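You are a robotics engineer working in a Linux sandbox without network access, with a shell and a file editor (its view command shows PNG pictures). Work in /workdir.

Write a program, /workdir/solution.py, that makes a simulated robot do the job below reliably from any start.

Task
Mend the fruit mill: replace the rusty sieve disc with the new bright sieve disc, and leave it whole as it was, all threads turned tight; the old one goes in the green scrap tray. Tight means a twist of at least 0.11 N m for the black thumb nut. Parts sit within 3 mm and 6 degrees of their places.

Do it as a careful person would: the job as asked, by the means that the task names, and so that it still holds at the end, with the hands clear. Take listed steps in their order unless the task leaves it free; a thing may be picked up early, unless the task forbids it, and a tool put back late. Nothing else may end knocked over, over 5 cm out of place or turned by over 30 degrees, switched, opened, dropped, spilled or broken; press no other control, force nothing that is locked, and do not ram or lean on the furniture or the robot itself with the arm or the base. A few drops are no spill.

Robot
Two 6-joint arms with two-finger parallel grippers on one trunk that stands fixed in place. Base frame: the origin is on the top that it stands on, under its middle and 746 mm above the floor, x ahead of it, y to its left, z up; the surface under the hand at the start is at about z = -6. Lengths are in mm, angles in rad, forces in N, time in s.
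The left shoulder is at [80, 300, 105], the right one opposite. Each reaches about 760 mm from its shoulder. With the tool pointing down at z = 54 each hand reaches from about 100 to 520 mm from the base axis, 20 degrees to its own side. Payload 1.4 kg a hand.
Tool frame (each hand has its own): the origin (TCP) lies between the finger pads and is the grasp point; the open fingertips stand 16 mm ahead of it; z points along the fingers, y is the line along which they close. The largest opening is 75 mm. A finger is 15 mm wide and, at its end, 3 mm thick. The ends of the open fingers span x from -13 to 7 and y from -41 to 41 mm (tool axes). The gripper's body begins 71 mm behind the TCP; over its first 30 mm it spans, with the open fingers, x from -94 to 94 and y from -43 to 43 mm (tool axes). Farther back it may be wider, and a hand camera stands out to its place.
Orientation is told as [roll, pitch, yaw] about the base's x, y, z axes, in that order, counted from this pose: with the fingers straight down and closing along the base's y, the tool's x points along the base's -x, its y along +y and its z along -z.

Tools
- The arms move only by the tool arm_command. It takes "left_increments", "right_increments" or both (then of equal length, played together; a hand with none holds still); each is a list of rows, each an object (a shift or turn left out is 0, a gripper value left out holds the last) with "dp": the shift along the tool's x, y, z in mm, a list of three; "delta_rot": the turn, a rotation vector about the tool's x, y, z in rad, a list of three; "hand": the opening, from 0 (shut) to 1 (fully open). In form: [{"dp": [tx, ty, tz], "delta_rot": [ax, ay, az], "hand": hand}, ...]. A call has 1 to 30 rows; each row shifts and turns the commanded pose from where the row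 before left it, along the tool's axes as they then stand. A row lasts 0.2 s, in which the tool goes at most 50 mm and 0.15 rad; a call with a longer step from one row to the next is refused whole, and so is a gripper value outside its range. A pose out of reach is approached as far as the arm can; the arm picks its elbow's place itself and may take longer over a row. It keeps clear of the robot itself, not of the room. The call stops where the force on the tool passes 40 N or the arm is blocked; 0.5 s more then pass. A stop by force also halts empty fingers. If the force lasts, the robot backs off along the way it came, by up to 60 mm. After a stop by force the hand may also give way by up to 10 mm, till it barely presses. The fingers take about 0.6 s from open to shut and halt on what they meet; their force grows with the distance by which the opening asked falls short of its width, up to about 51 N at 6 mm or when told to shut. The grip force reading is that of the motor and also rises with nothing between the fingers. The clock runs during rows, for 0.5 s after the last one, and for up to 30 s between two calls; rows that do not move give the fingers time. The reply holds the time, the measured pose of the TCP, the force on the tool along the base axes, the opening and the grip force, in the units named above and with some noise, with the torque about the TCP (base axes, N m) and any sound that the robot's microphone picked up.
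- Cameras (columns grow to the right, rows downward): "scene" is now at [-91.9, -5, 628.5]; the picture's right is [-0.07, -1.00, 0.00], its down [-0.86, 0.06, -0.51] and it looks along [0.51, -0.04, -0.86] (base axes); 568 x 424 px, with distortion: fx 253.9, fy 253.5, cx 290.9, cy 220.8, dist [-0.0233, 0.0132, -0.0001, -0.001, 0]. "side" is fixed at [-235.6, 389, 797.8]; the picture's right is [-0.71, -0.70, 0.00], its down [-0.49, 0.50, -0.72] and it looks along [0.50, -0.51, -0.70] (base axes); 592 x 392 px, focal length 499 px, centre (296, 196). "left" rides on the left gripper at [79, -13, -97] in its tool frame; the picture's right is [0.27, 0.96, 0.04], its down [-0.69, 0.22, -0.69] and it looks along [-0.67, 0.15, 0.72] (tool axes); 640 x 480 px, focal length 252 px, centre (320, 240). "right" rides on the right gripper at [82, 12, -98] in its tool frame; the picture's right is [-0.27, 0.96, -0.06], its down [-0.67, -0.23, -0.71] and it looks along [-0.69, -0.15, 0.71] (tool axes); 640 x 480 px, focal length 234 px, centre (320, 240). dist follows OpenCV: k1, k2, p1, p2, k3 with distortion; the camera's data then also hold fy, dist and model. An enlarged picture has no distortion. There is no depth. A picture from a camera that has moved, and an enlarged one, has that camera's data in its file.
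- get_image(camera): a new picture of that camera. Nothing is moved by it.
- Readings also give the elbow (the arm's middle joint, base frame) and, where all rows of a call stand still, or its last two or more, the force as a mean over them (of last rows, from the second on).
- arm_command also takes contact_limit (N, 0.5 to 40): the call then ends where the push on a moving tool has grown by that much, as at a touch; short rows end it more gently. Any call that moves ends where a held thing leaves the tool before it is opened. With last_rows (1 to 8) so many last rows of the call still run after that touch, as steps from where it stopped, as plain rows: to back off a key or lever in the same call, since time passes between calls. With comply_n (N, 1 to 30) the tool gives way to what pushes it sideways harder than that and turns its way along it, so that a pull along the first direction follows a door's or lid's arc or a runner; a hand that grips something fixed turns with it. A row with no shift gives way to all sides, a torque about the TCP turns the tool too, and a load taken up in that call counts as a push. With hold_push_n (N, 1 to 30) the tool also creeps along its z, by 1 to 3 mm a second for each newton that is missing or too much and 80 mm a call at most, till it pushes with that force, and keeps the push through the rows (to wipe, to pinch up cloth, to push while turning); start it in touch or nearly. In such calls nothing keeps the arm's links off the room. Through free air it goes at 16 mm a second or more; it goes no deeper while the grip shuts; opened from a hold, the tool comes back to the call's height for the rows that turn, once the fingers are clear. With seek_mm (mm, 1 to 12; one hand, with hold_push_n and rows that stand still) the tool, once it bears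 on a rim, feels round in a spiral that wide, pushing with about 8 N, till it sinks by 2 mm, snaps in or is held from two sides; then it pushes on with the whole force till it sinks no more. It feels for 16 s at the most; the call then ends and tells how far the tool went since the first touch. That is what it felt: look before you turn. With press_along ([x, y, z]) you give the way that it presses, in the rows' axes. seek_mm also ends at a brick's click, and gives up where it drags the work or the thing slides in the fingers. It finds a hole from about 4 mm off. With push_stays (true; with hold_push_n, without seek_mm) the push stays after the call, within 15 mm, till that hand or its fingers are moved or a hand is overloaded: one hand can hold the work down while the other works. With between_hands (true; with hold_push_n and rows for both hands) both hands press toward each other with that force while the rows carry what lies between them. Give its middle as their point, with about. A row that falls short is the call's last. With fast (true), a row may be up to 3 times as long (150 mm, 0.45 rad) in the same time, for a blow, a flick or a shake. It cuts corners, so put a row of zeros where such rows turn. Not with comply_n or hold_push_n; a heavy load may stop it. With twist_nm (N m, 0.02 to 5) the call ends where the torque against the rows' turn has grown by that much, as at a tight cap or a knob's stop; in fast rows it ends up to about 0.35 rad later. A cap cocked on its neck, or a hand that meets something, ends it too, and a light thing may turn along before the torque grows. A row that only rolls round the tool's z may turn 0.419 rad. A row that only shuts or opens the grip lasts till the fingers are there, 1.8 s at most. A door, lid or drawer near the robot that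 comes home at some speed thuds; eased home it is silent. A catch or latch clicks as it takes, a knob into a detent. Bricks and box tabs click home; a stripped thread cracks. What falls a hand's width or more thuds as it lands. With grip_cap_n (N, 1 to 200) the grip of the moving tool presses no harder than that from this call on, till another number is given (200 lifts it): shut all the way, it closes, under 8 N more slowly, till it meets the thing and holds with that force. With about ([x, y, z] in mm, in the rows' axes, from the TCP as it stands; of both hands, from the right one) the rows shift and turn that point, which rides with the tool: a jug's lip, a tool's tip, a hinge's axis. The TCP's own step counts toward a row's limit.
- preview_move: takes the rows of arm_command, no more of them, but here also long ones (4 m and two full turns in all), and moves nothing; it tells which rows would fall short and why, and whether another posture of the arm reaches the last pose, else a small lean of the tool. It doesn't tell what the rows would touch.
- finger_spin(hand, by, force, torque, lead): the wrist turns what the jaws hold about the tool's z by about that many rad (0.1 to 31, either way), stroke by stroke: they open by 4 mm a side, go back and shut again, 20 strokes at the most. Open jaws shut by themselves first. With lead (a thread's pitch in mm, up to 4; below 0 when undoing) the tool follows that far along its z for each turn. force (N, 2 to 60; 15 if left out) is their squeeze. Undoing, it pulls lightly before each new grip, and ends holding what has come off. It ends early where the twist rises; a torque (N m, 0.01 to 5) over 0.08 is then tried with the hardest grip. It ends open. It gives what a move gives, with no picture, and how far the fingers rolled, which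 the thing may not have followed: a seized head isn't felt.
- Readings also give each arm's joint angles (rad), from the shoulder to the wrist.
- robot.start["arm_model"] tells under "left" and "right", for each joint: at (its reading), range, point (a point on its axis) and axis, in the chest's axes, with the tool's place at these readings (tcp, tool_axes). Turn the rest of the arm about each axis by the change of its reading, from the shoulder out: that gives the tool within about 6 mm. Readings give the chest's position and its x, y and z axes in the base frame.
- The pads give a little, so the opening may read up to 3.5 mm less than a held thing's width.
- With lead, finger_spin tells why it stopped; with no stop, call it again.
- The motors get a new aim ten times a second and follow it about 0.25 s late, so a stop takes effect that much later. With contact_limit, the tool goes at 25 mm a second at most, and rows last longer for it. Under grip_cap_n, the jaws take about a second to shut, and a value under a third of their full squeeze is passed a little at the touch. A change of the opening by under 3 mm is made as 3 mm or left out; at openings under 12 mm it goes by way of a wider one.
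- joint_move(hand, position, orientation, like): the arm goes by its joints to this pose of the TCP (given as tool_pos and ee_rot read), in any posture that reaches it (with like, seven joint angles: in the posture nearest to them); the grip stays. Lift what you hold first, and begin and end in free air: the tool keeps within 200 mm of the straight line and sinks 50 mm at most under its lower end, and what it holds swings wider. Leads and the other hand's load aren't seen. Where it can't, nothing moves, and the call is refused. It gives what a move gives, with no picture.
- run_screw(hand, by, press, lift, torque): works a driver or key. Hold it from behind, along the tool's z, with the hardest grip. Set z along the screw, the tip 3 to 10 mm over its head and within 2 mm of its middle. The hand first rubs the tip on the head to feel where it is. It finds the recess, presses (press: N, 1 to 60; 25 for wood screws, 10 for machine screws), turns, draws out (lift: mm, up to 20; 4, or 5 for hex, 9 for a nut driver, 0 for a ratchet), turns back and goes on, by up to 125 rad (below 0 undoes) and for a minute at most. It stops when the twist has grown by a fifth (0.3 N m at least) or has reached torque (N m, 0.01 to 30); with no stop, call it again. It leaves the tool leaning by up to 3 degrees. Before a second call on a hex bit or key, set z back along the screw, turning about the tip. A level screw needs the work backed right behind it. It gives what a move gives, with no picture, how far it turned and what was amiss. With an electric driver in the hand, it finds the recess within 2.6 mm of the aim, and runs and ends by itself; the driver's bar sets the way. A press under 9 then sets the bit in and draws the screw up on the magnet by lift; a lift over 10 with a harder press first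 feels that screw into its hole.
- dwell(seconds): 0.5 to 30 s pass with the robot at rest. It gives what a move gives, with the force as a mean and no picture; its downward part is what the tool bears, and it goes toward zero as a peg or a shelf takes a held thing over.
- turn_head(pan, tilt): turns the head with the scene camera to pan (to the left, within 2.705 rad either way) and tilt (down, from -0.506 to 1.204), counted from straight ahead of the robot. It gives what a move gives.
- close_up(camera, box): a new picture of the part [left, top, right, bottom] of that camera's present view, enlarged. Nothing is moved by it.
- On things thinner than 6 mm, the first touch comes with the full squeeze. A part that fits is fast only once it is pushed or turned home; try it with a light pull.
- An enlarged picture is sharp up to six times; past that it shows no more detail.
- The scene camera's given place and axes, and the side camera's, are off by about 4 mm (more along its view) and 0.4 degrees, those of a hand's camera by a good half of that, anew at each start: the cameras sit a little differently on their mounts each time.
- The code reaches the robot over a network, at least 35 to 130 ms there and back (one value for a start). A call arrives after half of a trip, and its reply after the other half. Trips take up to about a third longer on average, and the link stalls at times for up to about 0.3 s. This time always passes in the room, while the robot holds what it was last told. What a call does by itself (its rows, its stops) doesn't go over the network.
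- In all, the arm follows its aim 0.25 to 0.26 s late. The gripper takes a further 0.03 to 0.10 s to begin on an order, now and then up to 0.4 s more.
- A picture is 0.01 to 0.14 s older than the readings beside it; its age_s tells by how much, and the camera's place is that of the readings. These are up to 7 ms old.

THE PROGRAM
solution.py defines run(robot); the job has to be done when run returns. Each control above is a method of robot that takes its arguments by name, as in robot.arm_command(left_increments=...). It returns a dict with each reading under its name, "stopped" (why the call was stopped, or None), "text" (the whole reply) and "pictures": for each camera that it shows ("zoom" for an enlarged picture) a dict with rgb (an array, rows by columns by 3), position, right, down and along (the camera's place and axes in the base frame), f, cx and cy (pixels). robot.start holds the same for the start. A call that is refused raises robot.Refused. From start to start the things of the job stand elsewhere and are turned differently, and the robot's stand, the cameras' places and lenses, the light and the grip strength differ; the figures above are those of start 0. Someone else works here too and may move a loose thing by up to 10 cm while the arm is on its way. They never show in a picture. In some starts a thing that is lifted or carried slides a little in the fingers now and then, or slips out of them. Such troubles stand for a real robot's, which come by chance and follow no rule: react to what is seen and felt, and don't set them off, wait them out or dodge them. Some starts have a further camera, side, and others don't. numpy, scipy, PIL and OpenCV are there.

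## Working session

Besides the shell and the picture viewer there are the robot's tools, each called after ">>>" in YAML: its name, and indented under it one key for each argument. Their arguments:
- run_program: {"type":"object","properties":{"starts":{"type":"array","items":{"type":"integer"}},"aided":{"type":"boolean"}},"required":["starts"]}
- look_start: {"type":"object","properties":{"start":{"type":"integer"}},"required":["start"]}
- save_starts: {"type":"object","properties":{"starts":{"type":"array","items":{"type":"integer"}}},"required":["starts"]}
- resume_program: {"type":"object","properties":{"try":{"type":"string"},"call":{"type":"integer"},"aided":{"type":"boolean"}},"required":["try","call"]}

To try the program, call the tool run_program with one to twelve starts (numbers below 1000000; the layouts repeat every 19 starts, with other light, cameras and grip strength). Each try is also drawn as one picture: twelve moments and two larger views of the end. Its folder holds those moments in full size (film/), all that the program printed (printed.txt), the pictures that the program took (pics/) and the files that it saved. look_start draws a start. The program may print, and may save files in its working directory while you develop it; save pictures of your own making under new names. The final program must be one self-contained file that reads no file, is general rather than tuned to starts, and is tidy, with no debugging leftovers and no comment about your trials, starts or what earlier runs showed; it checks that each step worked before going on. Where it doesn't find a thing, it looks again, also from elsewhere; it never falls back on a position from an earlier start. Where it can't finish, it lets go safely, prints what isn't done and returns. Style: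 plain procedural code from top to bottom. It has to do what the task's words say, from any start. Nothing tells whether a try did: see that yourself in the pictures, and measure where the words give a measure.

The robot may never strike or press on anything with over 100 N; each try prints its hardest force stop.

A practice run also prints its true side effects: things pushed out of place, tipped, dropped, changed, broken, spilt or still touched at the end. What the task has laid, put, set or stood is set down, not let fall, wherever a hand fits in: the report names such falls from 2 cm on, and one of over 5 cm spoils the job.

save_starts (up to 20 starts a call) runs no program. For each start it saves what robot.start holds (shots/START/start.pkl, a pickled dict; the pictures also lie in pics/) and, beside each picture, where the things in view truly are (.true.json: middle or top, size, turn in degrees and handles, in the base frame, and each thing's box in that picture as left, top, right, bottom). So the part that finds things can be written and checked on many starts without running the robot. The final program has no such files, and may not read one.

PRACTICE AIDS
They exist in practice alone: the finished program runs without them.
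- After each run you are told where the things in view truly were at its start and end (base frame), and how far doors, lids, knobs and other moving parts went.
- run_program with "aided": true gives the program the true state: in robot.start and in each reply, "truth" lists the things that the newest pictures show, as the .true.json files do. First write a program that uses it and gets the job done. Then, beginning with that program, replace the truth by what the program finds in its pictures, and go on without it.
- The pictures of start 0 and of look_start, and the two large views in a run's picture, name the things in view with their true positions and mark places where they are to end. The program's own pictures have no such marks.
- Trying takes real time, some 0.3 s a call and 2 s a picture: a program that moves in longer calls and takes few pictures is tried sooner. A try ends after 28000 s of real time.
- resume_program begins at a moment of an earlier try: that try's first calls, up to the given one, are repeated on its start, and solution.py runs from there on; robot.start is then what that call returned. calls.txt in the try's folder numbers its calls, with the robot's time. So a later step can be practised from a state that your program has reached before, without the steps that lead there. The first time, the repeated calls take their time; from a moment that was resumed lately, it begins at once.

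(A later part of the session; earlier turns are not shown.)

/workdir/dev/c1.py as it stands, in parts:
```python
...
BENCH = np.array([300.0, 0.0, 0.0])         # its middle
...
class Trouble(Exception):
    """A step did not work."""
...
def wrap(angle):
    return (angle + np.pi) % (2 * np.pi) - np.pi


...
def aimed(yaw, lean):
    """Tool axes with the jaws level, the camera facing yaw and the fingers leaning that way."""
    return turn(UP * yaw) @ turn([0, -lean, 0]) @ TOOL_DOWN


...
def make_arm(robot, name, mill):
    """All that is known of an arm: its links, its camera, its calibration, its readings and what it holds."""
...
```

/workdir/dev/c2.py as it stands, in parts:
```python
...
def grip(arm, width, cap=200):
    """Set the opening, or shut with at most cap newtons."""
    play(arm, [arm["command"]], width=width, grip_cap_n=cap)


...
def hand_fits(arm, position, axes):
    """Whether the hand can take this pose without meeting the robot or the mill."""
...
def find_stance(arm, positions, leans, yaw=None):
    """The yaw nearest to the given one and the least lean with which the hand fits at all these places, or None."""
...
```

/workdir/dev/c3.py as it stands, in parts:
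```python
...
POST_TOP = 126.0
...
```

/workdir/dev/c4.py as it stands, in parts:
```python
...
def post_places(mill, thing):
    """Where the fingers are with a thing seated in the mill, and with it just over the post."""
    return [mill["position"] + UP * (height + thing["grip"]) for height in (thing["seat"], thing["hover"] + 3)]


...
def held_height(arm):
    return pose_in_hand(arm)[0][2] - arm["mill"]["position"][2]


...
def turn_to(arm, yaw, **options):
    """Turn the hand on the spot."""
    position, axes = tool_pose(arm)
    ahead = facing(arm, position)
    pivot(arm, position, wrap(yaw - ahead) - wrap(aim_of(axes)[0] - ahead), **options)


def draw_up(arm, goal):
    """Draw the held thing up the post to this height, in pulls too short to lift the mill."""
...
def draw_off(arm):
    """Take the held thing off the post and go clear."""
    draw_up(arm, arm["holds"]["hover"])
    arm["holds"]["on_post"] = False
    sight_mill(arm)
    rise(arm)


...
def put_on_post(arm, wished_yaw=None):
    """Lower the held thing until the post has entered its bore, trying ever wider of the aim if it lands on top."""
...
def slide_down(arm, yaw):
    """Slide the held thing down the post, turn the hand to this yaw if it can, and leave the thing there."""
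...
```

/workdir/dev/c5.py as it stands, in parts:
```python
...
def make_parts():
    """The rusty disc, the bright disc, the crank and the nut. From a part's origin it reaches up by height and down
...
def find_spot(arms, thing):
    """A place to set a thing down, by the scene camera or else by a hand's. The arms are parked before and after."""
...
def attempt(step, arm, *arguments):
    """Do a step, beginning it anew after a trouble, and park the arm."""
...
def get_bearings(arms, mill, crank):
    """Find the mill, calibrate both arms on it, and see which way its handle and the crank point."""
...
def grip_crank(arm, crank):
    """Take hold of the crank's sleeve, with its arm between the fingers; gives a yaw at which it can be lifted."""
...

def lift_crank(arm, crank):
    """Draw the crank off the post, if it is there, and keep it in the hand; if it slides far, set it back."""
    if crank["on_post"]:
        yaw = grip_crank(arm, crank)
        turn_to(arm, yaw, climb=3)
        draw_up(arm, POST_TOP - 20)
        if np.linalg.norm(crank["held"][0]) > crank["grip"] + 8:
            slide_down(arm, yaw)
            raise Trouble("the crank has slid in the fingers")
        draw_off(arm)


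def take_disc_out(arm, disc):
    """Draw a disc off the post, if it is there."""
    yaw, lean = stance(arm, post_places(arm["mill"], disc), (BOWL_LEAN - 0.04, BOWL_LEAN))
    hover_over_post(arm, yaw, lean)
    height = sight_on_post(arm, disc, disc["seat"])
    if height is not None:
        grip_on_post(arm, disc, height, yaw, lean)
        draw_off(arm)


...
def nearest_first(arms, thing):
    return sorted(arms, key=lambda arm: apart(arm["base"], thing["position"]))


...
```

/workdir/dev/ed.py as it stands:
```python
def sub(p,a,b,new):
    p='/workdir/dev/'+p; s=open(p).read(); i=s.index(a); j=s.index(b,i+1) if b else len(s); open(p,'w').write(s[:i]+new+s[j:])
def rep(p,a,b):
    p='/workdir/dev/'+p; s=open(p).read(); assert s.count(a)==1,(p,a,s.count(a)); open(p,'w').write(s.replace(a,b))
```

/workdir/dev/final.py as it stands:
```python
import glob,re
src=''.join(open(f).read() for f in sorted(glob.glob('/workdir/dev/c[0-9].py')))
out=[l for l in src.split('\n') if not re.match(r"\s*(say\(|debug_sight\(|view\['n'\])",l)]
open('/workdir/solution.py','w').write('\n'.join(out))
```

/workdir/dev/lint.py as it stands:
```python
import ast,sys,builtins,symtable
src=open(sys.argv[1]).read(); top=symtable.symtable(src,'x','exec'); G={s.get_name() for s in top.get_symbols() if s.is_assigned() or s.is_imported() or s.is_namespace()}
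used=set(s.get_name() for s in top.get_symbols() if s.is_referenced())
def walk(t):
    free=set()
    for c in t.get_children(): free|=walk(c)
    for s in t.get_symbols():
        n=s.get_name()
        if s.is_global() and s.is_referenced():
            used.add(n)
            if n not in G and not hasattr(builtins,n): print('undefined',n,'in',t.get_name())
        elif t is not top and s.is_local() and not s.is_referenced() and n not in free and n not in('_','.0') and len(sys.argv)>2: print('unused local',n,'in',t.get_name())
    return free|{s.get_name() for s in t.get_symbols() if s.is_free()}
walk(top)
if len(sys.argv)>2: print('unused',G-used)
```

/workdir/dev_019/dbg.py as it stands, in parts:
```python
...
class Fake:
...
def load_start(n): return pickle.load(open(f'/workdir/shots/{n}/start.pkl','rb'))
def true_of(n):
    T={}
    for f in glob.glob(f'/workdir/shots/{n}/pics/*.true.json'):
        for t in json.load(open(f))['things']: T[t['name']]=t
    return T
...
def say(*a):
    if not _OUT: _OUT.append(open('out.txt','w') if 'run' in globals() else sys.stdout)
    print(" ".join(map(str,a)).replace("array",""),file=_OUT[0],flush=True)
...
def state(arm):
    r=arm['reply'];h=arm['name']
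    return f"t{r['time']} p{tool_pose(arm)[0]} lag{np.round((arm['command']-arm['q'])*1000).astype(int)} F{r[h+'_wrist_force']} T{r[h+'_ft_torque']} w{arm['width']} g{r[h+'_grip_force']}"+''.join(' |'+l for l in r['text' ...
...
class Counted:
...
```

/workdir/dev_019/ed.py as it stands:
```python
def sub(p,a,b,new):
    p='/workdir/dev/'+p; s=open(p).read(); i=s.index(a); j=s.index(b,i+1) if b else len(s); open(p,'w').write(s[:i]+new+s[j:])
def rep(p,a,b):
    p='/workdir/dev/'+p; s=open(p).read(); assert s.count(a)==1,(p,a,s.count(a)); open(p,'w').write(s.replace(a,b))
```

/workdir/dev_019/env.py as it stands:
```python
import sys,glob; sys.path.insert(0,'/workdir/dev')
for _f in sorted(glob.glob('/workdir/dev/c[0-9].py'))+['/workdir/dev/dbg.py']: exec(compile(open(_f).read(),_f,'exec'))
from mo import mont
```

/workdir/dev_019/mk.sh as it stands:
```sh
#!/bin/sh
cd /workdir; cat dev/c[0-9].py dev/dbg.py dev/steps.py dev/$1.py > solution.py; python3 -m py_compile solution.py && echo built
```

```bash
cd /workdir && cat > /tmp/p.py <<'E'
exec(open('/workdir/dev/ed.py').read())
sub('c5.py','def lift_crank(','def take_disc_out(','''def has_slid(crank):
    return np.linalg.norm(crank["held"][0]) > crank["grip"] + 8


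def lift_crank(arm, crank):
    """Draw the crank off the post, if it is there, and keep it in the hand; if it slides far, set it back."""
    if crank["on_post"]:
        yaw = grip_crank(arm, crank)
        turn_to(arm, yaw, climb=3)
        draw_up(arm, POST_TOP - 20)
        if not has_slid(crank):
            draw_off(arm)
        if has_slid(crank):
            if not crank["on_post"]:
                put_on_post(arm, yaw)
            slide_down(arm, yaw)
            raise Trouble("the crank has slid in the fingers")
    if arm["holds"] is not crank:
        raise Trouble("the crank has fallen and cannot be stood up again")


''')
rep('c5.py','grip=36','grip=26')
E
python3 /tmp/p.py
cat > dev/e23.py <<'E'
_run=run; _glide=glide; DONE=set()
import inspect
def glide(arm,*a,**k):
    _glide(arm,*a,**k)
    t=arm['holds']
    if inspect.stack()[1].function=='draw_up' and t['name']=='crank' and 'a' not in DONE and held_height(arm)>t['seat']+14:
        DONE.add('a'); say('INJECT slip',t['name'],held_height(arm)-t['seat'])
        grip(arm,34); grip(arm,t['width']-7); say(state(arm))
_has=has_slid
def has_slid(crank):
    if not crank['on_post'] and 'b' not in DONE:
        DONE.add('b'); say('INJECT late slide'); return True
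    return _has(crank)
def run(robot):
    robot=Counted(robot)
    mill = dict(name="mill", position=BENCH, handle=0.0, lost=False)
    arms = [make_arm(robot, name, mill) for name in ("left", "right")]
    rusty, bright, crank, nut = make_parts()
    get_bearings(arms, mill, crank); holder=arms[0]; turner = nearest_first(arms, mill)[0]
    attempt(take_nut_off, turner, nut, find_spot([turner], nut))
    for k in range(2):
        attempt(lift_crank,holder,crank)
        attempt(put_crank_back,holder,crank)
E
dev/mk.sh e23
cat > dev/t34.py <<'E'
exec(open('/workdir/dev/env.py').read())
W=pickle.load(open('dev/W.pkl','rb'))
for n in range(19):
    mill=W[n][0]; arm=make_arm(Fake(load_start(n)),'left',mill); crank=make_parts()[2]; out=[]
    yaw=np.radians(true_of(n)['paddle crank']['yaw'])
    for g in (36,26):
        crank['grip']=g; places=post_places(mill,crank)
        for lean in np.arange(0.2,0.65,0.04):
            carry=hand_fits(arm,places[0],aimed(yaw,lean)) and find_stance(arm,places,(lean,),yaw)
            if carry: break
        out.append((round(lean,2),carry and round(wrap(carry[0]-yaw),1)))
    print(n,out,end='; ')
E
python3 dev/t34.py
```

```text
built
0 [(0.56, 0.0), (0.52, 0.0)]; 1 [(0.2, 0.0), (0.2, 0.0)]; 2 [(0.24, 0.0), (0.2, 0.0)]; 3 [(0.2, 0.8), (0.2, 0.6)]; 4 [(0.2, 0.6), (0.2, 0.2)]; 5 [(0.24, 0.4), (0.2, 0.8)]; 6 [(0.2, 0.0), (0.2, 0.0)]; 7 [(0.2, 0.0), (0.2, 0.0)]; 8 [(0.32, 0.0), (0.28, 0.0)]; 9 [(0.2, 0.0), (0.2, 0.0)]; 10 [(0.2, 0.6), (0.2, 0.2)]; 11 [(0.2, 0.0), (0.2, 0.0)]; 12 [(0.2, 0.0), (0.2, 0.0)]; 13 [(0.2, 0.0), (0.2, 0.0)]; 14 [(0.2, 0.0), (0.2, 0.0)]; 15 [(0.36, 0.0), (0.32, 0.0)]; 16 [(0.28, 0.2), (0.24, 0.4)]; 17 [(0.2, 0.2), (0.2, 0.0)]; 18 [(0.24, 1.0), (0.24, 0.6)]; 
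```

>>> run_program:
  starts: [0,3,2010,2001]
  aided: true

```text
start 0: the program ran to its end; ended at 750 s after 364 calls; force stops 0; side effects: none; picture: runs/044_start0/film.png
truly, at the start (base frame, mm): steel fruit mill middle [329.0, -112.0, 57.0], turned -51.0 degrees; bright sieve disc middle [217.0, 179.0, 12.0], turned 43.0 degrees; paddle crank middle [364.0, -154.0, 83.0], turned -51.0 degrees; black thumb nut middle [355.0, -144.0, 115.0], turned -51.0 degrees; rusty sieve disc middle [355.0, -144.0, 37.0], turned -51.0 degrees; scrap top [436.0, -374.0, -2.0], turned -74.0 degrees; green scrap tray middle [436.0, -374.0, 5.0], turned -74.0 degrees; sieve board middle [242.0, 166.0, -1.0], turned -60.0 degrees; fruit mill leaflet middle [667.0, -389.0, 127.0], turned -73.0 degrees
truly, at the end (base frame, mm): steel fruit mill middle [329.0, -112.0, 57.0], turned -50.0 degrees; bright sieve disc middle [217.0, 179.0, 12.0], turned 43.0 degrees; paddle crank middle [364.0, -154.0, 83.0], turned -51.0 degrees; black thumb nut middle [143.0, -7.0, 1.0], turned -27.0 degrees; rusty sieve disc middle [356.0, -144.0, 37.0], turned -50.0 degrees; scrap top [436.0, -374.0, -2.0], turned -74.0 degrees; green scrap tray middle [436.0, -374.0, 5.0], turned -74.0 degrees; sieve board middle [242.0, 166.0, -1.0], turned -60.0 degrees
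Trouble: the crank has slid in the fingers.
Trouble: the crank has slid in the fingers.

start 3: the program ran to its end; ended at 730 s after 361 calls; force stops 0; side effects: none; picture: runs/044_start3/film.png
truly, at the start (base frame, mm): steel fruit mill middle [299.0, 53.0, 60.0], turned -158.0 degrees; bright sieve disc middle [367.0, 302.0, 15.0], turned -173.0 degrees; paddle crank middle [248.0, 33.0, 86.0], turned -158.0 degrees; black thumb nut middle [260.0, 38.0, 118.0], turned -158.0 degrees; rusty sieve disc middle [260.0, 38.0, 40.0], turned -158.0 degrees; scrap top [271.0, -271.0, 1.0], turned -81.0 degrees; sieve board middle [355.0, 304.0, 2.0], turned -106.0 degrees; fruit mill leaflet middle [574.0, -294.0, 130.0], turned -93.0 degrees; green scrap tray middle [271.0, -271.0, 8.0], turned -81.0 degrees
truly, at the end (base frame, mm): steel fruit mill middle [299.0, 53.0, 60.0], turned -158.0 degrees; bright sieve disc middle [367.0, 302.0, 15.0], turned -173.0 degrees; paddle crank middle [248.0, 32.0, 86.0], turned -157.0 degrees; black thumb nut middle [498.0, 259.0, 4.0], turned -139.0 degrees; rusty sieve disc middle [260.0, 37.0, 40.0], turned -158.0 degrees; scrap top [271.0, -271.0, 1.0], turned -81.0 degrees; green scrap tray middle [271.0, -271.0, 8.0], turned -81.0 degrees; sieve board middle [355.0, 304.0, 2.0], turned -106.0 degrees; fruit mill leaflet middle [574.0, -294.0, 130.0], turned -93.0 degrees
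Trouble: the crank has slid in the fingers.
Trouble: the crank has slid in the fingers.

start 2010: the program ran to its end; ended at 671 s after 332 calls; force stops 0; side effects: none; picture: runs/044_start2010/film.png
truly, at the start (base frame, mm): steel fruit mill middle [329.0, -20.0, 53.0], turned -58.0 degrees; bright sieve disc middle [288.0, 321.0, 8.0], turned -95.0 degrees; paddle crank middle [358.0, -67.0, 79.0], turned -58.0 degrees; black thumb nut middle [351.0, -56.0, 113.0], turned 155.0 degrees; rusty sieve disc middle [351.0, -56.0, 33.0], turned -58.0 degrees; scrap top [398.0, -328.0, -6.0], turned -65.0 degrees; green scrap tray middle [398.0, -328.0, 1.0], turned -65.0 degrees; sieve board middle [280.0, 311.0, -5.0], turned -107.0 degrees; fruit mill leaflet middle [663.0, -298.0, 123.0], turned -85.0 degrees
truly, at the end (base frame, mm): steel fruit mill middle [329.0, -20.0, 53.0], turned -58.0 degrees; bright sieve disc middle [288.0, 321.0, 8.0], turned -95.0 degrees; paddle crank middle [358.0, -67.0, 79.0], turned -58.0 degrees; black thumb nut middle [145.0, -9.0, -3.0], turned 13.0 degrees; rusty sieve disc middle [351.0, -56.0, 33.0], turned -58.0 degrees; scrap top [398.0, -328.0, -6.0], turned -65.0 degrees; sieve board middle [280.0, 311.0, -5.0], turned -107.0 degrees; green scrap tray middle [398.0, -328.0, 1.0], turned -65.0 degrees
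Trouble: the crank has slid in the fingers.
Trouble: the crank has slid in the fingers.

start 2001: the program ran to its end; ended at 691 s after 344 calls; force stops 0; side effects: none; picture: runs/044_start2001/film.png
truly, at the start (base frame, mm): steel fruit mill middle [289.0, 66.0, 57.0], turned -34.0 degrees; bright sieve disc middle [239.0, 374.0, 12.0], turned -165.0 degrees; paddle crank middle [335.0, 35.0, 82.0], turned -34.0 degrees; black thumb nut middle [324.0, 42.0, 115.0], turned 127.0 degrees; rusty sieve disc middle [324.0, 42.0, 37.0], turned -34.0 degrees; scrap top [327.0, -235.0, -2.0], turned -76.0 degrees; green scrap tray middle [327.0, -235.0, 5.0], turned -76.0 degrees; sieve board middle [235.0, 365.0, -2.0], turned -120.0 degrees; fruit mill leaflet middle [608.0, -147.0, 126.0], turned -84.0 degrees
truly, at the end (base frame, mm): steel fruit mill middle [290.0, 65.0, 57.0], turned -34.0 degrees; bright sieve disc middle [239.0, 374.0, 12.0], turned -165.0 degrees; paddle crank middle [335.0, 35.0, 82.0], turned -34.0 degrees; black thumb nut middle [375.0, 306.0, 1.0], turned -22.0 degrees; rusty sieve disc middle [325.0, 42.0, 37.0], turned -34.0 degrees; scrap top [327.0, -235.0, -2.0], turned -76.0 degrees; sieve board middle [235.0, 365.0, -2.0], turned -120.0 degrees; green scrap tray middle [327.0, -235.0, 5.0], turned -76.0 degrees
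Trouble: the crank has slid in the fingers.
Trouble: the crank has slid in the fingers.
```

```bash
cd /workdir && for d in runs/044_*; do echo; echo "## $d"; sed -n '/== lift_crank/,$p' $d/out.txt | tr -d '[](),' | awk '/shut crank/{printf "\n%s %s:",$(NF-1),$NF} /^   held/{printf " (%.0f,%.0f)",$2,$4} /sight#/{printf " %s/%s%s",$4,$5,($7=="NONE"?"!":"")} /lowered/{printf " L%s",$2} /off by/{printf " off%.1f",$4} /RETRY/{printf " RETRY %s %s %s",$3,$4,$5}'; done
```

```text
## runs/044_start0
 139/190
w21.0 g50.1: 48/170! 86/191 (24,38) 155/197 (24,43) RETRY crank has slid 153/193
w21.0 g50.4: 104/141 (10,22) 102/138 (10,22) 105/140 (10,22) 108/143 (10,22) L-29.6 RETRY crank has slid 150/196
w21.0 g50.5: 98/141 (11,21) 104/140 (11,21) 104/140 (11,21) 94/138 (11,21) L-27.7 124/173 off0.1 152/194
w21.0 g50.5: 108/142 (11,22) 110/138 (11,22) 103/142 (11,22) 102/142 (13,20) L-29.0 135/176 off-0.2
## runs/044_start2001
 150/221
w20.9 g56.9: 50/152! 125/167 (10,44) 130/173 (10,44) RETRY crank has slid 159/221
w21.0 g57.2: 105/133 (5,24) 98/135 (5,24) 91/130 (5,24) 102/133 (5,24) L-21.6 RETRY crank has slid 163/221
w21.0 g57.3: 94/133 (4,24) 99/132 (4,24) 96/133 (5,24) 102/129 (6,24) L-20.7 168/220 off-1.2 161/221
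w20.9 g57.2: 97/134 (5,25) 100/136 (5,25) 99/133 (6,25) 95/131 (6,25) L-19.8 166/221 off-0.1
## runs/044_start2010
 185/221
w21.1 g57.9: 50/144! 92/167 (16,42) 130/176 (15,47) RETRY crank has slid 167/221
w21.1 g57.2: 101/133 (7,26) 101/132 (7,26) 105/133 (7,26) 106/133 (7,26) L-25.2 RETRY crank has slid 178/221
w21.1 g57.6: 111/129 (5,24) 110/131 (5,24) 103/130 (5,24) 100/129 (5,24) L-22.8 174/221 off0.0 180/221
w21.1 g57.0: 98/127 (5,22) 95/126 (5,22) 102/129 (5,22) 104/127 (5,22) L-24.0 174/221 off-0.0
## runs/044_start3
 163/221
w21.0 g59.2: 71/158! 126/157 (8,44) 132/161 (8,44) RETRY crank has slid 153/221
w21.0 g59.6: 106/129 (5,26) 105/128 (5,26) 101/129 (5,26) 105/128 (5,27) L-17.8 RETRY crank has slid 176/221
w21.0 g59.7: 102/129 (5,27) 98/127 (5,27) 101/127 (5,27) 105/133 (7,26) 102/131 (7,26) L-18.0 164/221 off-0.0 164/221
w21.0 g59.1: 90/119 (6,26) 101/122 (6,26) 91/115 (9,26) 83/118 (8,26) L-19.5 169/221 off0.8
```

```bash
cd /workdir && python3 dev/final.py && python3 -m py_compile solution.py && python3 dev/lint.py solution.py; awk 'length>120{print FILENAME": "FNR}' solution.py; grep -nE "say\(|truth|debug|open\(|pickle|\bstate\(" solution.py; wc -l solution.py; cp solution.py dev/final_v5.py.txt; md5sum solution.py
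```

```text
1648 solution.py
53db37d7c8090b01e0b4497fcf0f3e4d  solution.py
```

>>> run_program:
  starts: [2011,2012,2013,2014,2015,2016,2017,2018,2019,2020]

```text
start 2011: the program ran to its end; ended at 1065 s after 507 calls; force stops 0; side effects: none; picture: runs/045_start2011/film.png
truly, at the start (base frame, mm): steel fruit mill middle [328.0, 9.0, 55.0], turned -89.0 degrees; bright sieve disc middle [346.0, 327.0, 10.0], turned -15.0 degrees; paddle crank middle [329.0, -46.0, 80.0], turned -89.0 degrees; black thumb nut middle [329.0, -33.0, 113.0], turned -89.0 degrees; rusty sieve disc middle [329.0, -33.0, 35.0], turned -89.0 degrees; scrap top [300.0, -306.0, -4.0], turned -60.0 degrees; sieve board middle [340.0, 341.0, -4.0], turned -89.0 degrees; green scrap tray middle [300.0, -306.0, 3.0], turned -60.0 degrees; fruit mill leaflet middle [583.0, -254.0, 125.0], turned -86.0 degrees
truly, at the end (base frame, mm): steel fruit mill middle [328.0, 7.0, 55.0], turned -89.0 degrees; bright sieve disc middle [329.0, -35.0, 35.0], turned -111.0 degrees; paddle crank middle [328.0, -48.0, 80.0], turned -90.0 degrees; black thumb nut middle [328.0, -35.0, 113.0], turned -34.0 degrees; rusty sieve disc middle [298.0, -311.0, 5.0], turned -159.0 degrees; scrap top [300.0, -306.0, -4.0], turned -60.0 degrees; sieve board middle [340.0, 341.0, -4.0], turned -89.0 degrees; green scrap tray middle [300.0, -306.0, 3.0], turned -60.0 degrees
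The mill is mended; its nut was turned tight with about 0.31 N m.

start 2012: the program ran to its end; ended at 1022 s after 494 calls; force stops 0; side effects: none; picture: runs/045_start2012/film.png
truly, at the start (base frame, mm): steel fruit mill middle [309.0, 80.0, 61.0], turned -114.0 degrees; bright sieve disc middle [443.0, 285.0, 16.0], turned 31.0 degrees; paddle crank middle [286.0, 30.0, 86.0], turned -114.0 degrees; black thumb nut middle [292.0, 42.0, 119.0], turned 106.0 degrees; rusty sieve disc middle [292.0, 42.0, 41.0], turned -114.0 degrees; scrap top [300.0, -267.0, 2.0], turned -120.0 degrees; sieve board middle [435.0, 305.0, 2.0], turned -121.0 degrees; green scrap tray middle [300.0, -267.0, 9.0], turned -120.0 degrees; fruit mill leaflet middle [570.0, -269.0, 130.0], turned -94.0 degrees
truly, at the end (base frame, mm): steel fruit mill middle [308.0, 79.0, 61.0], turned -114.0 degrees; bright sieve disc middle [292.0, 41.0, 41.0], turned -11.0 degrees; paddle crank middle [286.0, 29.0, 86.0], turned -113.0 degrees; black thumb nut middle [291.0, 40.0, 119.0], turned -2.0 degrees; rusty sieve disc middle [303.0, -271.0, 11.0], turned -152.0 degrees; scrap top [300.0, -267.0, 2.0], turned -120.0 degrees; green scrap tray middle [300.0, -267.0, 9.0], turned -120.0 degrees; sieve board middle [435.0, 305.0, 2.0], turned -121.0 degrees; fruit mill leaflet middle [570.0, -269.0, 130.0], turned -94.0 degrees
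The mill is mended; its nut was turned tight with about 0.24 N m.

start 2013: the program ran to its end; ended at 1162 s after 568 calls; force stops 0; side effects: none; picture: runs/045_start2013/film.png
truly, at the start (base frame, mm): steel fruit mill middle [331.0, 10.0, 59.0], turned -113.0 degrees; bright sieve disc middle [303.0, 320.0, 14.0], turned 0.0 degrees; paddle crank middle [310.0, -41.0, 85.0], turned -113.0 degrees; black thumb nut middle [315.0, -29.0, 117.0], turned -113.0 degrees; rusty sieve disc middle [315.0, -29.0, 39.0], turned -113.0 degrees; scrap top [372.0, -292.0, 0.0], turned -122.0 degrees; green scrap tray middle [372.0, -292.0, 7.0], turned -122.0 degrees; sieve board middle [280.0, 320.0, 1.0], turned -49.0 degrees; fruit mill leaflet middle [639.0, -212.0, 129.0], turned -81.0 degrees
truly, at the end (base frame, mm): steel fruit mill middle [331.0, 9.0, 59.0], turned -113.0 degrees; bright sieve disc middle [315.0, -29.0, 39.0], turned -110.0 degrees; paddle crank middle [309.0, -41.0, 85.0], turned -114.0 degrees; black thumb nut middle [314.0, -29.0, 117.0], turned -60.0 degrees; rusty sieve disc middle [371.0, -292.0, 9.0], turned -159.0 degrees; scrap top [372.0, -292.0, 0.0], turned -122.0 degrees; sieve board middle [280.0, 320.0, 1.0], turned -49.0 degrees; green scrap tray middle [372.0, -292.0, 7.0], turned -122.0 degrees
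Trouble: the bright disc is not where it was.
The mill is mended; its nut was turned tight with about 0.20 N m.

start 2014: the program ran to its end; ended at 1039 s after 505 calls; force stops 0; side effects: none; picture: runs/045_start2014/film.png
truly, at the start (base frame, mm): steel fruit mill middle [329.0, -112.0, 57.0], turned -51.0 degrees; bright sieve disc middle [217.0, 179.0, 12.0], turned 43.0 degrees; paddle crank middle [364.0, -154.0, 83.0], turned -51.0 degrees; black thumb nut middle [355.0, -144.0, 115.0], turned -51.0 degrees; rusty sieve disc middle [355.0, -144.0, 37.0], turned -51.0 degrees; scrap top [436.0, -374.0, -2.0], turned -74.0 degrees; green scrap tray middle [436.0, -374.0, 5.0], turned -74.0 degrees; sieve board middle [242.0, 166.0, -1.0], turned -60.0 degrees; fruit mill leaflet middle [667.0, -389.0, 127.0], turned -73.0 degrees
truly, at the end (base frame, mm): steel fruit mill middle [329.0, -112.0, 57.0], turned -50.0 degrees; bright sieve disc middle [357.0, -144.0, 37.0], turned -90.0 degrees; paddle crank middle [364.0, -154.0, 83.0], turned -50.0 degrees; black thumb nut middle [356.0, -145.0, 115.0], turned 8.0 degrees; rusty sieve disc middle [443.0, -374.0, 7.0], turned -80.0 degrees; scrap top [436.0, -374.0, -2.0], turned -74.0 degrees; green scrap tray middle [436.0, -374.0, 5.0], turned -74.0 degrees; sieve board middle [242.0, 166.0, -1.0], turned -60.0 degrees
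The mill is mended; its nut was turned tight with about 0.25 N m.

start 2015: the program ran to its end; ended at 1183 s after 573 calls; force stops 0; side effects: none; picture: runs/045_start2015/film.png
truly, at the start (base frame, mm): steel fruit mill middle [261.0, 45.0, 59.0], turned -116.0 degrees; bright sieve disc middle [304.0, 334.0, 14.0], turned 88.0 degrees; paddle crank middle [237.0, -5.0, 84.0], turned -116.0 degrees; black thumb nut middle [243.0, 7.0, 117.0], turned -116.0 degrees; rusty sieve disc middle [243.0, 7.0, 39.0], turned -116.0 degrees; scrap top [419.0, -267.0, 0.0], turned -73.0 degrees; green scrap tray middle [419.0, -267.0, 7.0], turned -73.0 degrees; sieve board middle [325.0, 330.0, 0.0], turned -102.0 degrees; fruit mill leaflet middle [636.0, -262.0, 128.0], turned -82.0 degrees
truly, at the end (base frame, mm): steel fruit mill middle [261.0, 44.0, 59.0], turned -116.0 degrees; bright sieve disc middle [243.0, 7.0, 39.0], turned 36.0 degrees; paddle crank middle [237.0, -5.0, 84.0], turned -115.0 degrees; black thumb nut middle [242.0, 6.0, 117.0], turned -62.0 degrees; rusty sieve disc middle [422.0, -270.0, 9.0], turned -154.0 degrees; scrap top [419.0, -267.0, 0.0], turned -73.0 degrees; sieve board middle [325.0, 330.0, 0.0], turned -102.0 degrees; green scrap tray middle [419.0, -267.0, 7.0], turned -73.0 degrees
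Trouble: the right arm was stopped: stopped in row 8 (right hand): the held thing left the tool; the commanded pose is now the measured one.
Trouble: the right arm was stopped: stopped in row 8 (right hand): the held thing left the tool; the commanded pose is now the measured one.
Trouble: the right arm was stopped: stopped in row 1 (right hand): the held thing left the tool; the commanded pose is now the measured one.
The mill is mended; its nut was turned tight with about 0.25 N m.

start 2016: the program ran to its end; ended at 985 s after 483 calls; force stops 0; side effects: none; picture: runs/045_start2016/film.png
truly, at the start (base frame, mm): steel fruit mill middle [263.0, -8.0, 55.0], turned -74.0 degrees; bright sieve disc middle [302.0, 263.0, 10.0], turned 55.0 degrees; paddle crank middle [278.0, -61.0, 80.0], turned -74.0 degrees; black thumb nut middle [275.0, -49.0, 115.0], turned -93.0 degrees; rusty sieve disc middle [275.0, -49.0, 35.0], turned -74.0 degrees; scrap top [268.0, -355.0, -4.0], turned -65.0 degrees; fruit mill leaflet middle [538.0, -318.0, 124.0], turned -94.0 degrees; sieve board middle [300.0, 254.0, -4.0], turned -93.0 degrees; green scrap tray middle [268.0, -355.0, 3.0], turned -65.0 degrees
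truly, at the end (base frame, mm): steel fruit mill middle [263.0, -9.0, 55.0], turned -73.0 degrees; bright sieve disc middle [276.0, -48.0, 35.0], turned -79.0 degrees; paddle crank middle [278.0, -61.0, 80.0], turned -75.0 degrees; black thumb nut middle [275.0, -49.0, 113.0], turned -10.0 degrees; rusty sieve disc middle [265.0, -357.0, 5.0], turned -163.0 degrees; scrap top [268.0, -355.0, -4.0], turned -65.0 degrees; green scrap tray middle [268.0, -355.0, 3.0], turned -65.0 degrees; sieve board middle [300.0, 254.0, -4.0], turned -93.0 degrees; fruit mill leaflet middle [540.0, -317.0, 124.0], turned -95.0 degrees
Trouble: the nut is not where it was.
The mill is mended; its nut was turned tight with about 0.22 N m.

start 2017: the program ran to its end; ended at 1093 s after 508 calls; force stops 0; side effects: none; picture: runs/045_start2017/film.png
truly, at the start (base frame, mm): steel fruit mill middle [299.0, 53.0, 60.0], turned -158.0 degrees; bright sieve disc middle [367.0, 302.0, 15.0], turned -173.0 degrees; paddle crank middle [248.0, 33.0, 86.0], turned -158.0 degrees; black thumb nut middle [260.0, 38.0, 118.0], turned -158.0 degrees; rusty sieve disc middle [260.0, 38.0, 40.0], turned -158.0 degrees; scrap top [271.0, -271.0, 1.0], turned -81.0 degrees; sieve board middle [355.0, 304.0, 2.0], turned -106.0 degrees; fruit mill leaflet middle [574.0, -294.0, 130.0], turned -93.0 degrees; green scrap tray middle [271.0, -271.0, 8.0], turned -81.0 degrees
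truly, at the end (base frame, mm): steel fruit mill middle [299.0, 53.0, 60.0], turned -158.0 degrees; bright sieve disc middle [260.0, 38.0, 40.0], turned 48.0 degrees; paddle crank middle [248.0, 33.0, 86.0], turned -157.0 degrees; black thumb nut middle [260.0, 38.0, 118.0], turned -99.0 degrees; rusty sieve disc middle [266.0, -281.0, 10.0], turned 101.0 degrees; scrap top [271.0, -271.0, 1.0], turned -81.0 degrees; green scrap tray middle [271.0, -271.0, 8.0], turned -81.0 degrees; sieve board middle [355.0, 304.0, 2.0], turned -106.0 degrees; fruit mill leaflet middle [574.0, -294.0, 130.0], turned -93.0 degrees
The mill is mended; its nut was turned tight with about 0.29 N m.

start 2018: the program ran to its end; ended at 1113 s after 512 calls; force stops 0; side effects: none; picture: runs/045_start2018/film.png
truly, at the start (base frame, mm): steel fruit mill middle [325.0, 57.0, 57.0], turned -117.0 degrees; bright sieve disc middle [357.0, 316.0, 12.0], turned 75.0 degrees; paddle crank middle [300.0, 8.0, 82.0], turned -117.0 degrees; black thumb nut middle [306.0, 19.0, 115.0], turned -117.0 degrees; rusty sieve disc middle [306.0, 19.0, 37.0], turned -117.0 degrees; scrap top [290.0, -263.0, -2.0], turned -119.0 degrees; sieve board middle [376.0, 320.0, -2.0], turned -127.0 degrees; fruit mill leaflet middle [535.0, -294.0, 127.0], turned -106.0 degrees; green scrap tray middle [290.0, -263.0, 5.0], turned -119.0 degrees
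truly, at the end (base frame, mm): steel fruit mill middle [324.0, 56.0, 57.0], turned -117.0 degrees; bright sieve disc middle [305.0, 19.0, 37.0], turned -64.0 degrees; paddle crank middle [299.0, 7.0, 82.0], turned -117.0 degrees; black thumb nut middle [305.0, 18.0, 115.0], turned -60.0 degrees; rusty sieve disc middle [292.0, -271.0, 7.0], turned -180.0 degrees; scrap top [290.0, -263.0, -2.0], turned -119.0 degrees; green scrap tray middle [290.0, -263.0, 5.0], turned -119.0 degrees; sieve board middle [376.0, 320.0, -2.0], turned -127.0 degrees; fruit mill leaflet middle [535.0, -294.0, 127.0], turned -106.0 degrees
The mill is mended; its nut was turned tight with about 0.33 N m.

start 2019: the program ran to its end; ended at 1051 s after 516 calls; force stops 0; side effects: none; picture: runs/045_start2019/film.png
truly, at the start (base frame, mm): steel fruit mill middle [310.0, 12.0, 62.0], turned -95.0 degrees; bright sieve disc middle [323.0, 295.0, 17.0], turned 77.0 degrees; paddle crank middle [305.0, -43.0, 88.0], turned -95.0 degrees; black thumb nut middle [307.0, -30.0, 121.0], turned -178.0 degrees; rusty sieve disc middle [307.0, -30.0, 42.0], turned -95.0 degrees; scrap top [380.0, -329.0, 3.0], turned -91.0 degrees; green scrap tray middle [380.0, -329.0, 10.0], turned -91.0 degrees; sieve board middle [306.0, 309.0, 4.0], turned -88.0 degrees; fruit mill leaflet middle [641.0, -283.0, 132.0], turned -87.0 degrees
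truly, at the end (base frame, mm): steel fruit mill middle [311.0, 10.0, 62.0], turned -95.0 degrees; bright sieve disc middle [308.0, -31.0, 42.0], turned 0.0 degrees; paddle crank middle [307.0, -44.0, 88.0], turned -93.0 degrees; black thumb nut middle [307.0, -32.0, 120.0], turned -51.0 degrees; rusty sieve disc middle [382.0, -336.0, 12.0], turned -153.0 degrees; scrap top [380.0, -329.0, 3.0], turned -91.0 degrees; sieve board middle [306.0, 309.0, 4.0], turned -88.0 degrees; green scrap tray middle [380.0, -329.0, 10.0], turned -91.0 degrees
The mill is mended; its nut was turned tight with about 0.23 N m.

start 2020: the program ran to its end; ended at 1119 s after 532 calls; force stops 0; side effects: none; picture: runs/045_start2020/film.png
truly, at the start (base frame, mm): steel fruit mill middle [289.0, 66.0, 57.0], turned -34.0 degrees; bright sieve disc middle [239.0, 374.0, 12.0], turned -165.0 degrees; paddle crank middle [335.0, 35.0, 82.0], turned -34.0 degrees; black thumb nut middle [324.0, 42.0, 115.0], turned 127.0 degrees; rusty sieve disc middle [324.0, 42.0, 37.0], turned -34.0 degrees; scrap top [327.0, -235.0, -2.0], turned -76.0 degrees; green scrap tray middle [327.0, -235.0, 5.0], turned -76.0 degrees; sieve board middle [235.0, 365.0, -2.0], turned -120.0 degrees; fruit mill leaflet middle [608.0, -147.0, 126.0], turned -84.0 degrees
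truly, at the end (base frame, mm): steel fruit mill middle [290.0, 66.0, 57.0], turned -33.0 degrees; bright sieve disc middle [326.0, 43.0, 37.0], turned 54.0 degrees; paddle crank middle [336.0, 36.0, 82.0], turned -34.0 degrees; black thumb nut middle [325.0, 43.0, 115.0], turned 18.0 degrees; rusty sieve disc middle [330.0, -237.0, 7.0], turned -66.0 degrees; scrap top [327.0, -235.0, -2.0], turned -76.0 degrees; sieve board middle [235.0, 365.0, -2.0], turned -120.0 degrees; green scrap tray middle [327.0, -235.0, 5.0], turned -76.0 degrees
Trouble: the left arm was stopped: stopped in row 6 (left hand): the held thing left the tool; the commanded pose is now the measured one.
The mill is mended; its nut was turned tight with about 0.25 N m.
```

View /workdir/runs/045_start2016/film.png

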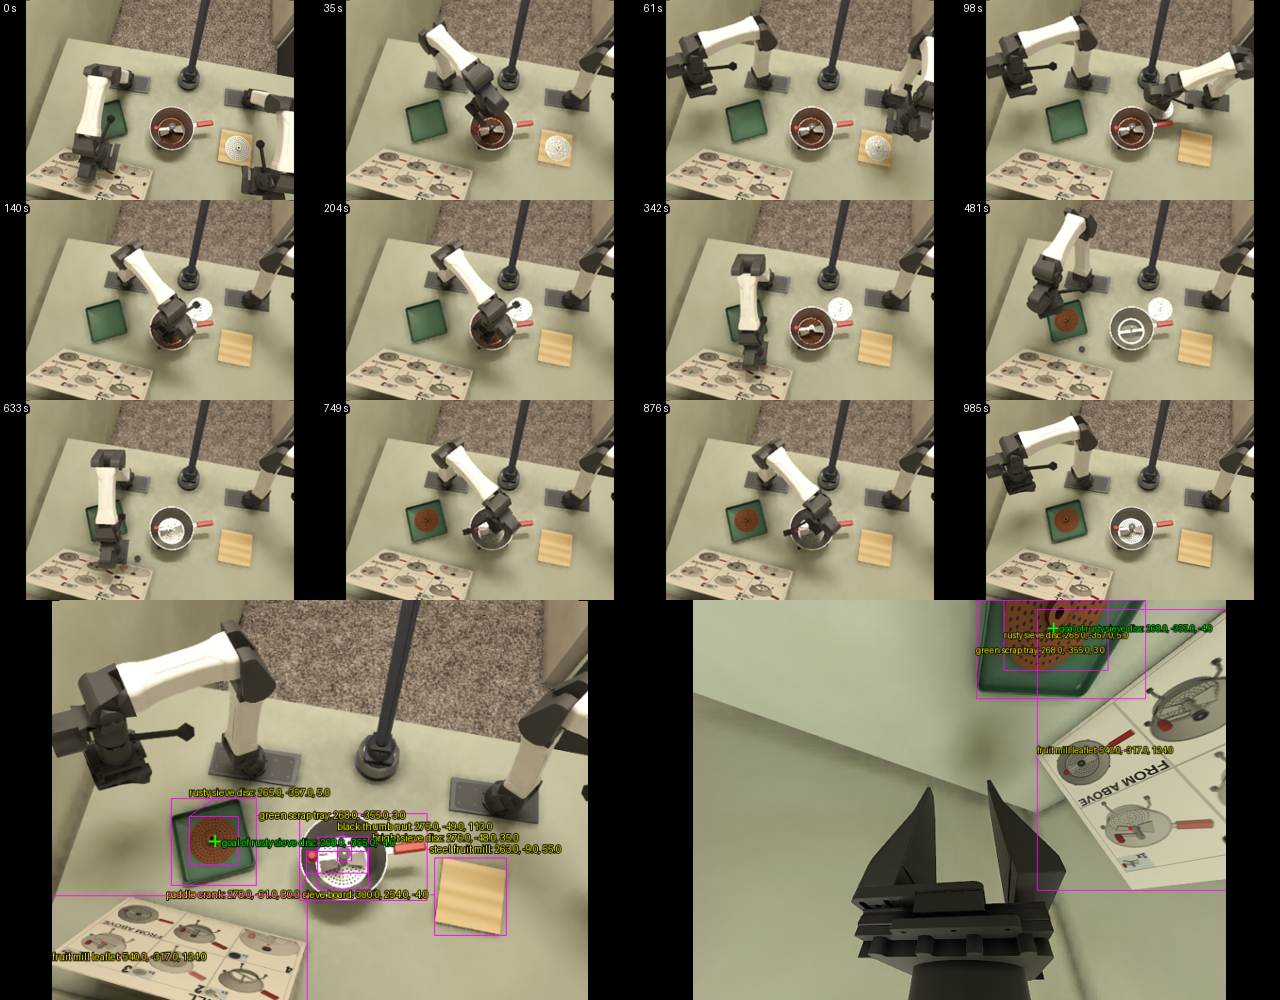

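```bash
cd /workdir && python3 - <<'E'
import cv2,numpy as np,glob,json
fs=sorted(glob.glob('runs/045_start2015/pics/*_zoom.png'))
fs=fs[44:92]
ims=[]
for f in fs:
    im=cv2.resize(cv2.imread(f),(176,132),interpolation=cv2.INTER_AREA); cv2.putText(im,f.split('/')[-1][:3],(2,12),0,0.45,(0,255,255),1); ims.append(im)
cv2.imwrite('dev/z.png',np.vstack([np.hstack(ims[i:i+8]) for i in range(0,48,8)]))
E
```

```text
(no output)
```

View /workdir/dev/z.png

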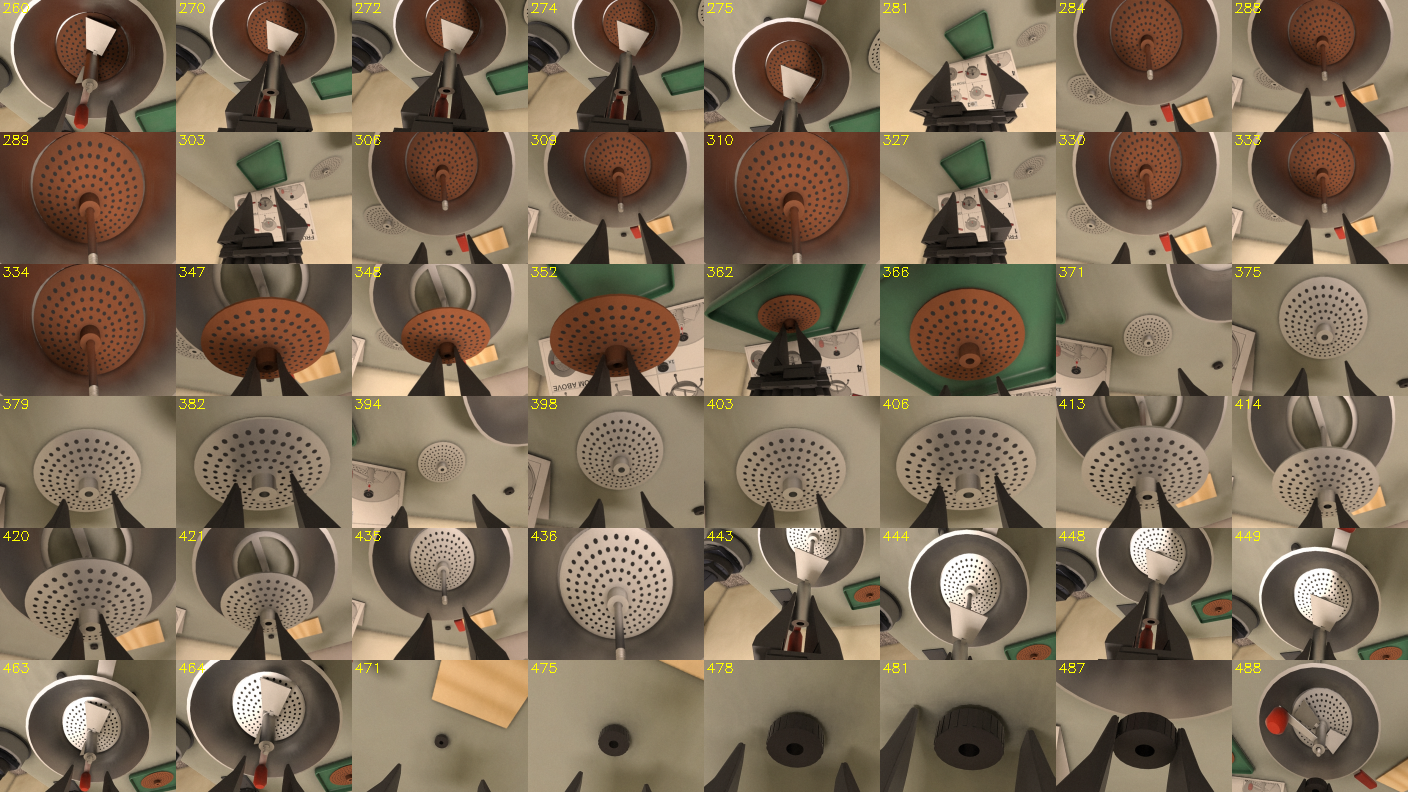

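```bash
cd /workdir && md5sum solution.py && wc -l solution.py && python3 dev/lint.py solution.py && ls runs | tail -12
```

```text
53db37d7c8090b01e0b4497fcf0f3e4d  solution.py
1648 solution.py
044_start2010
044_start3
045_start2011
045_start2012
045_start2013
045_start2014
045_start2015
045_start2016
045_start2017
045_start2018
045_start2019
045_start2020
```

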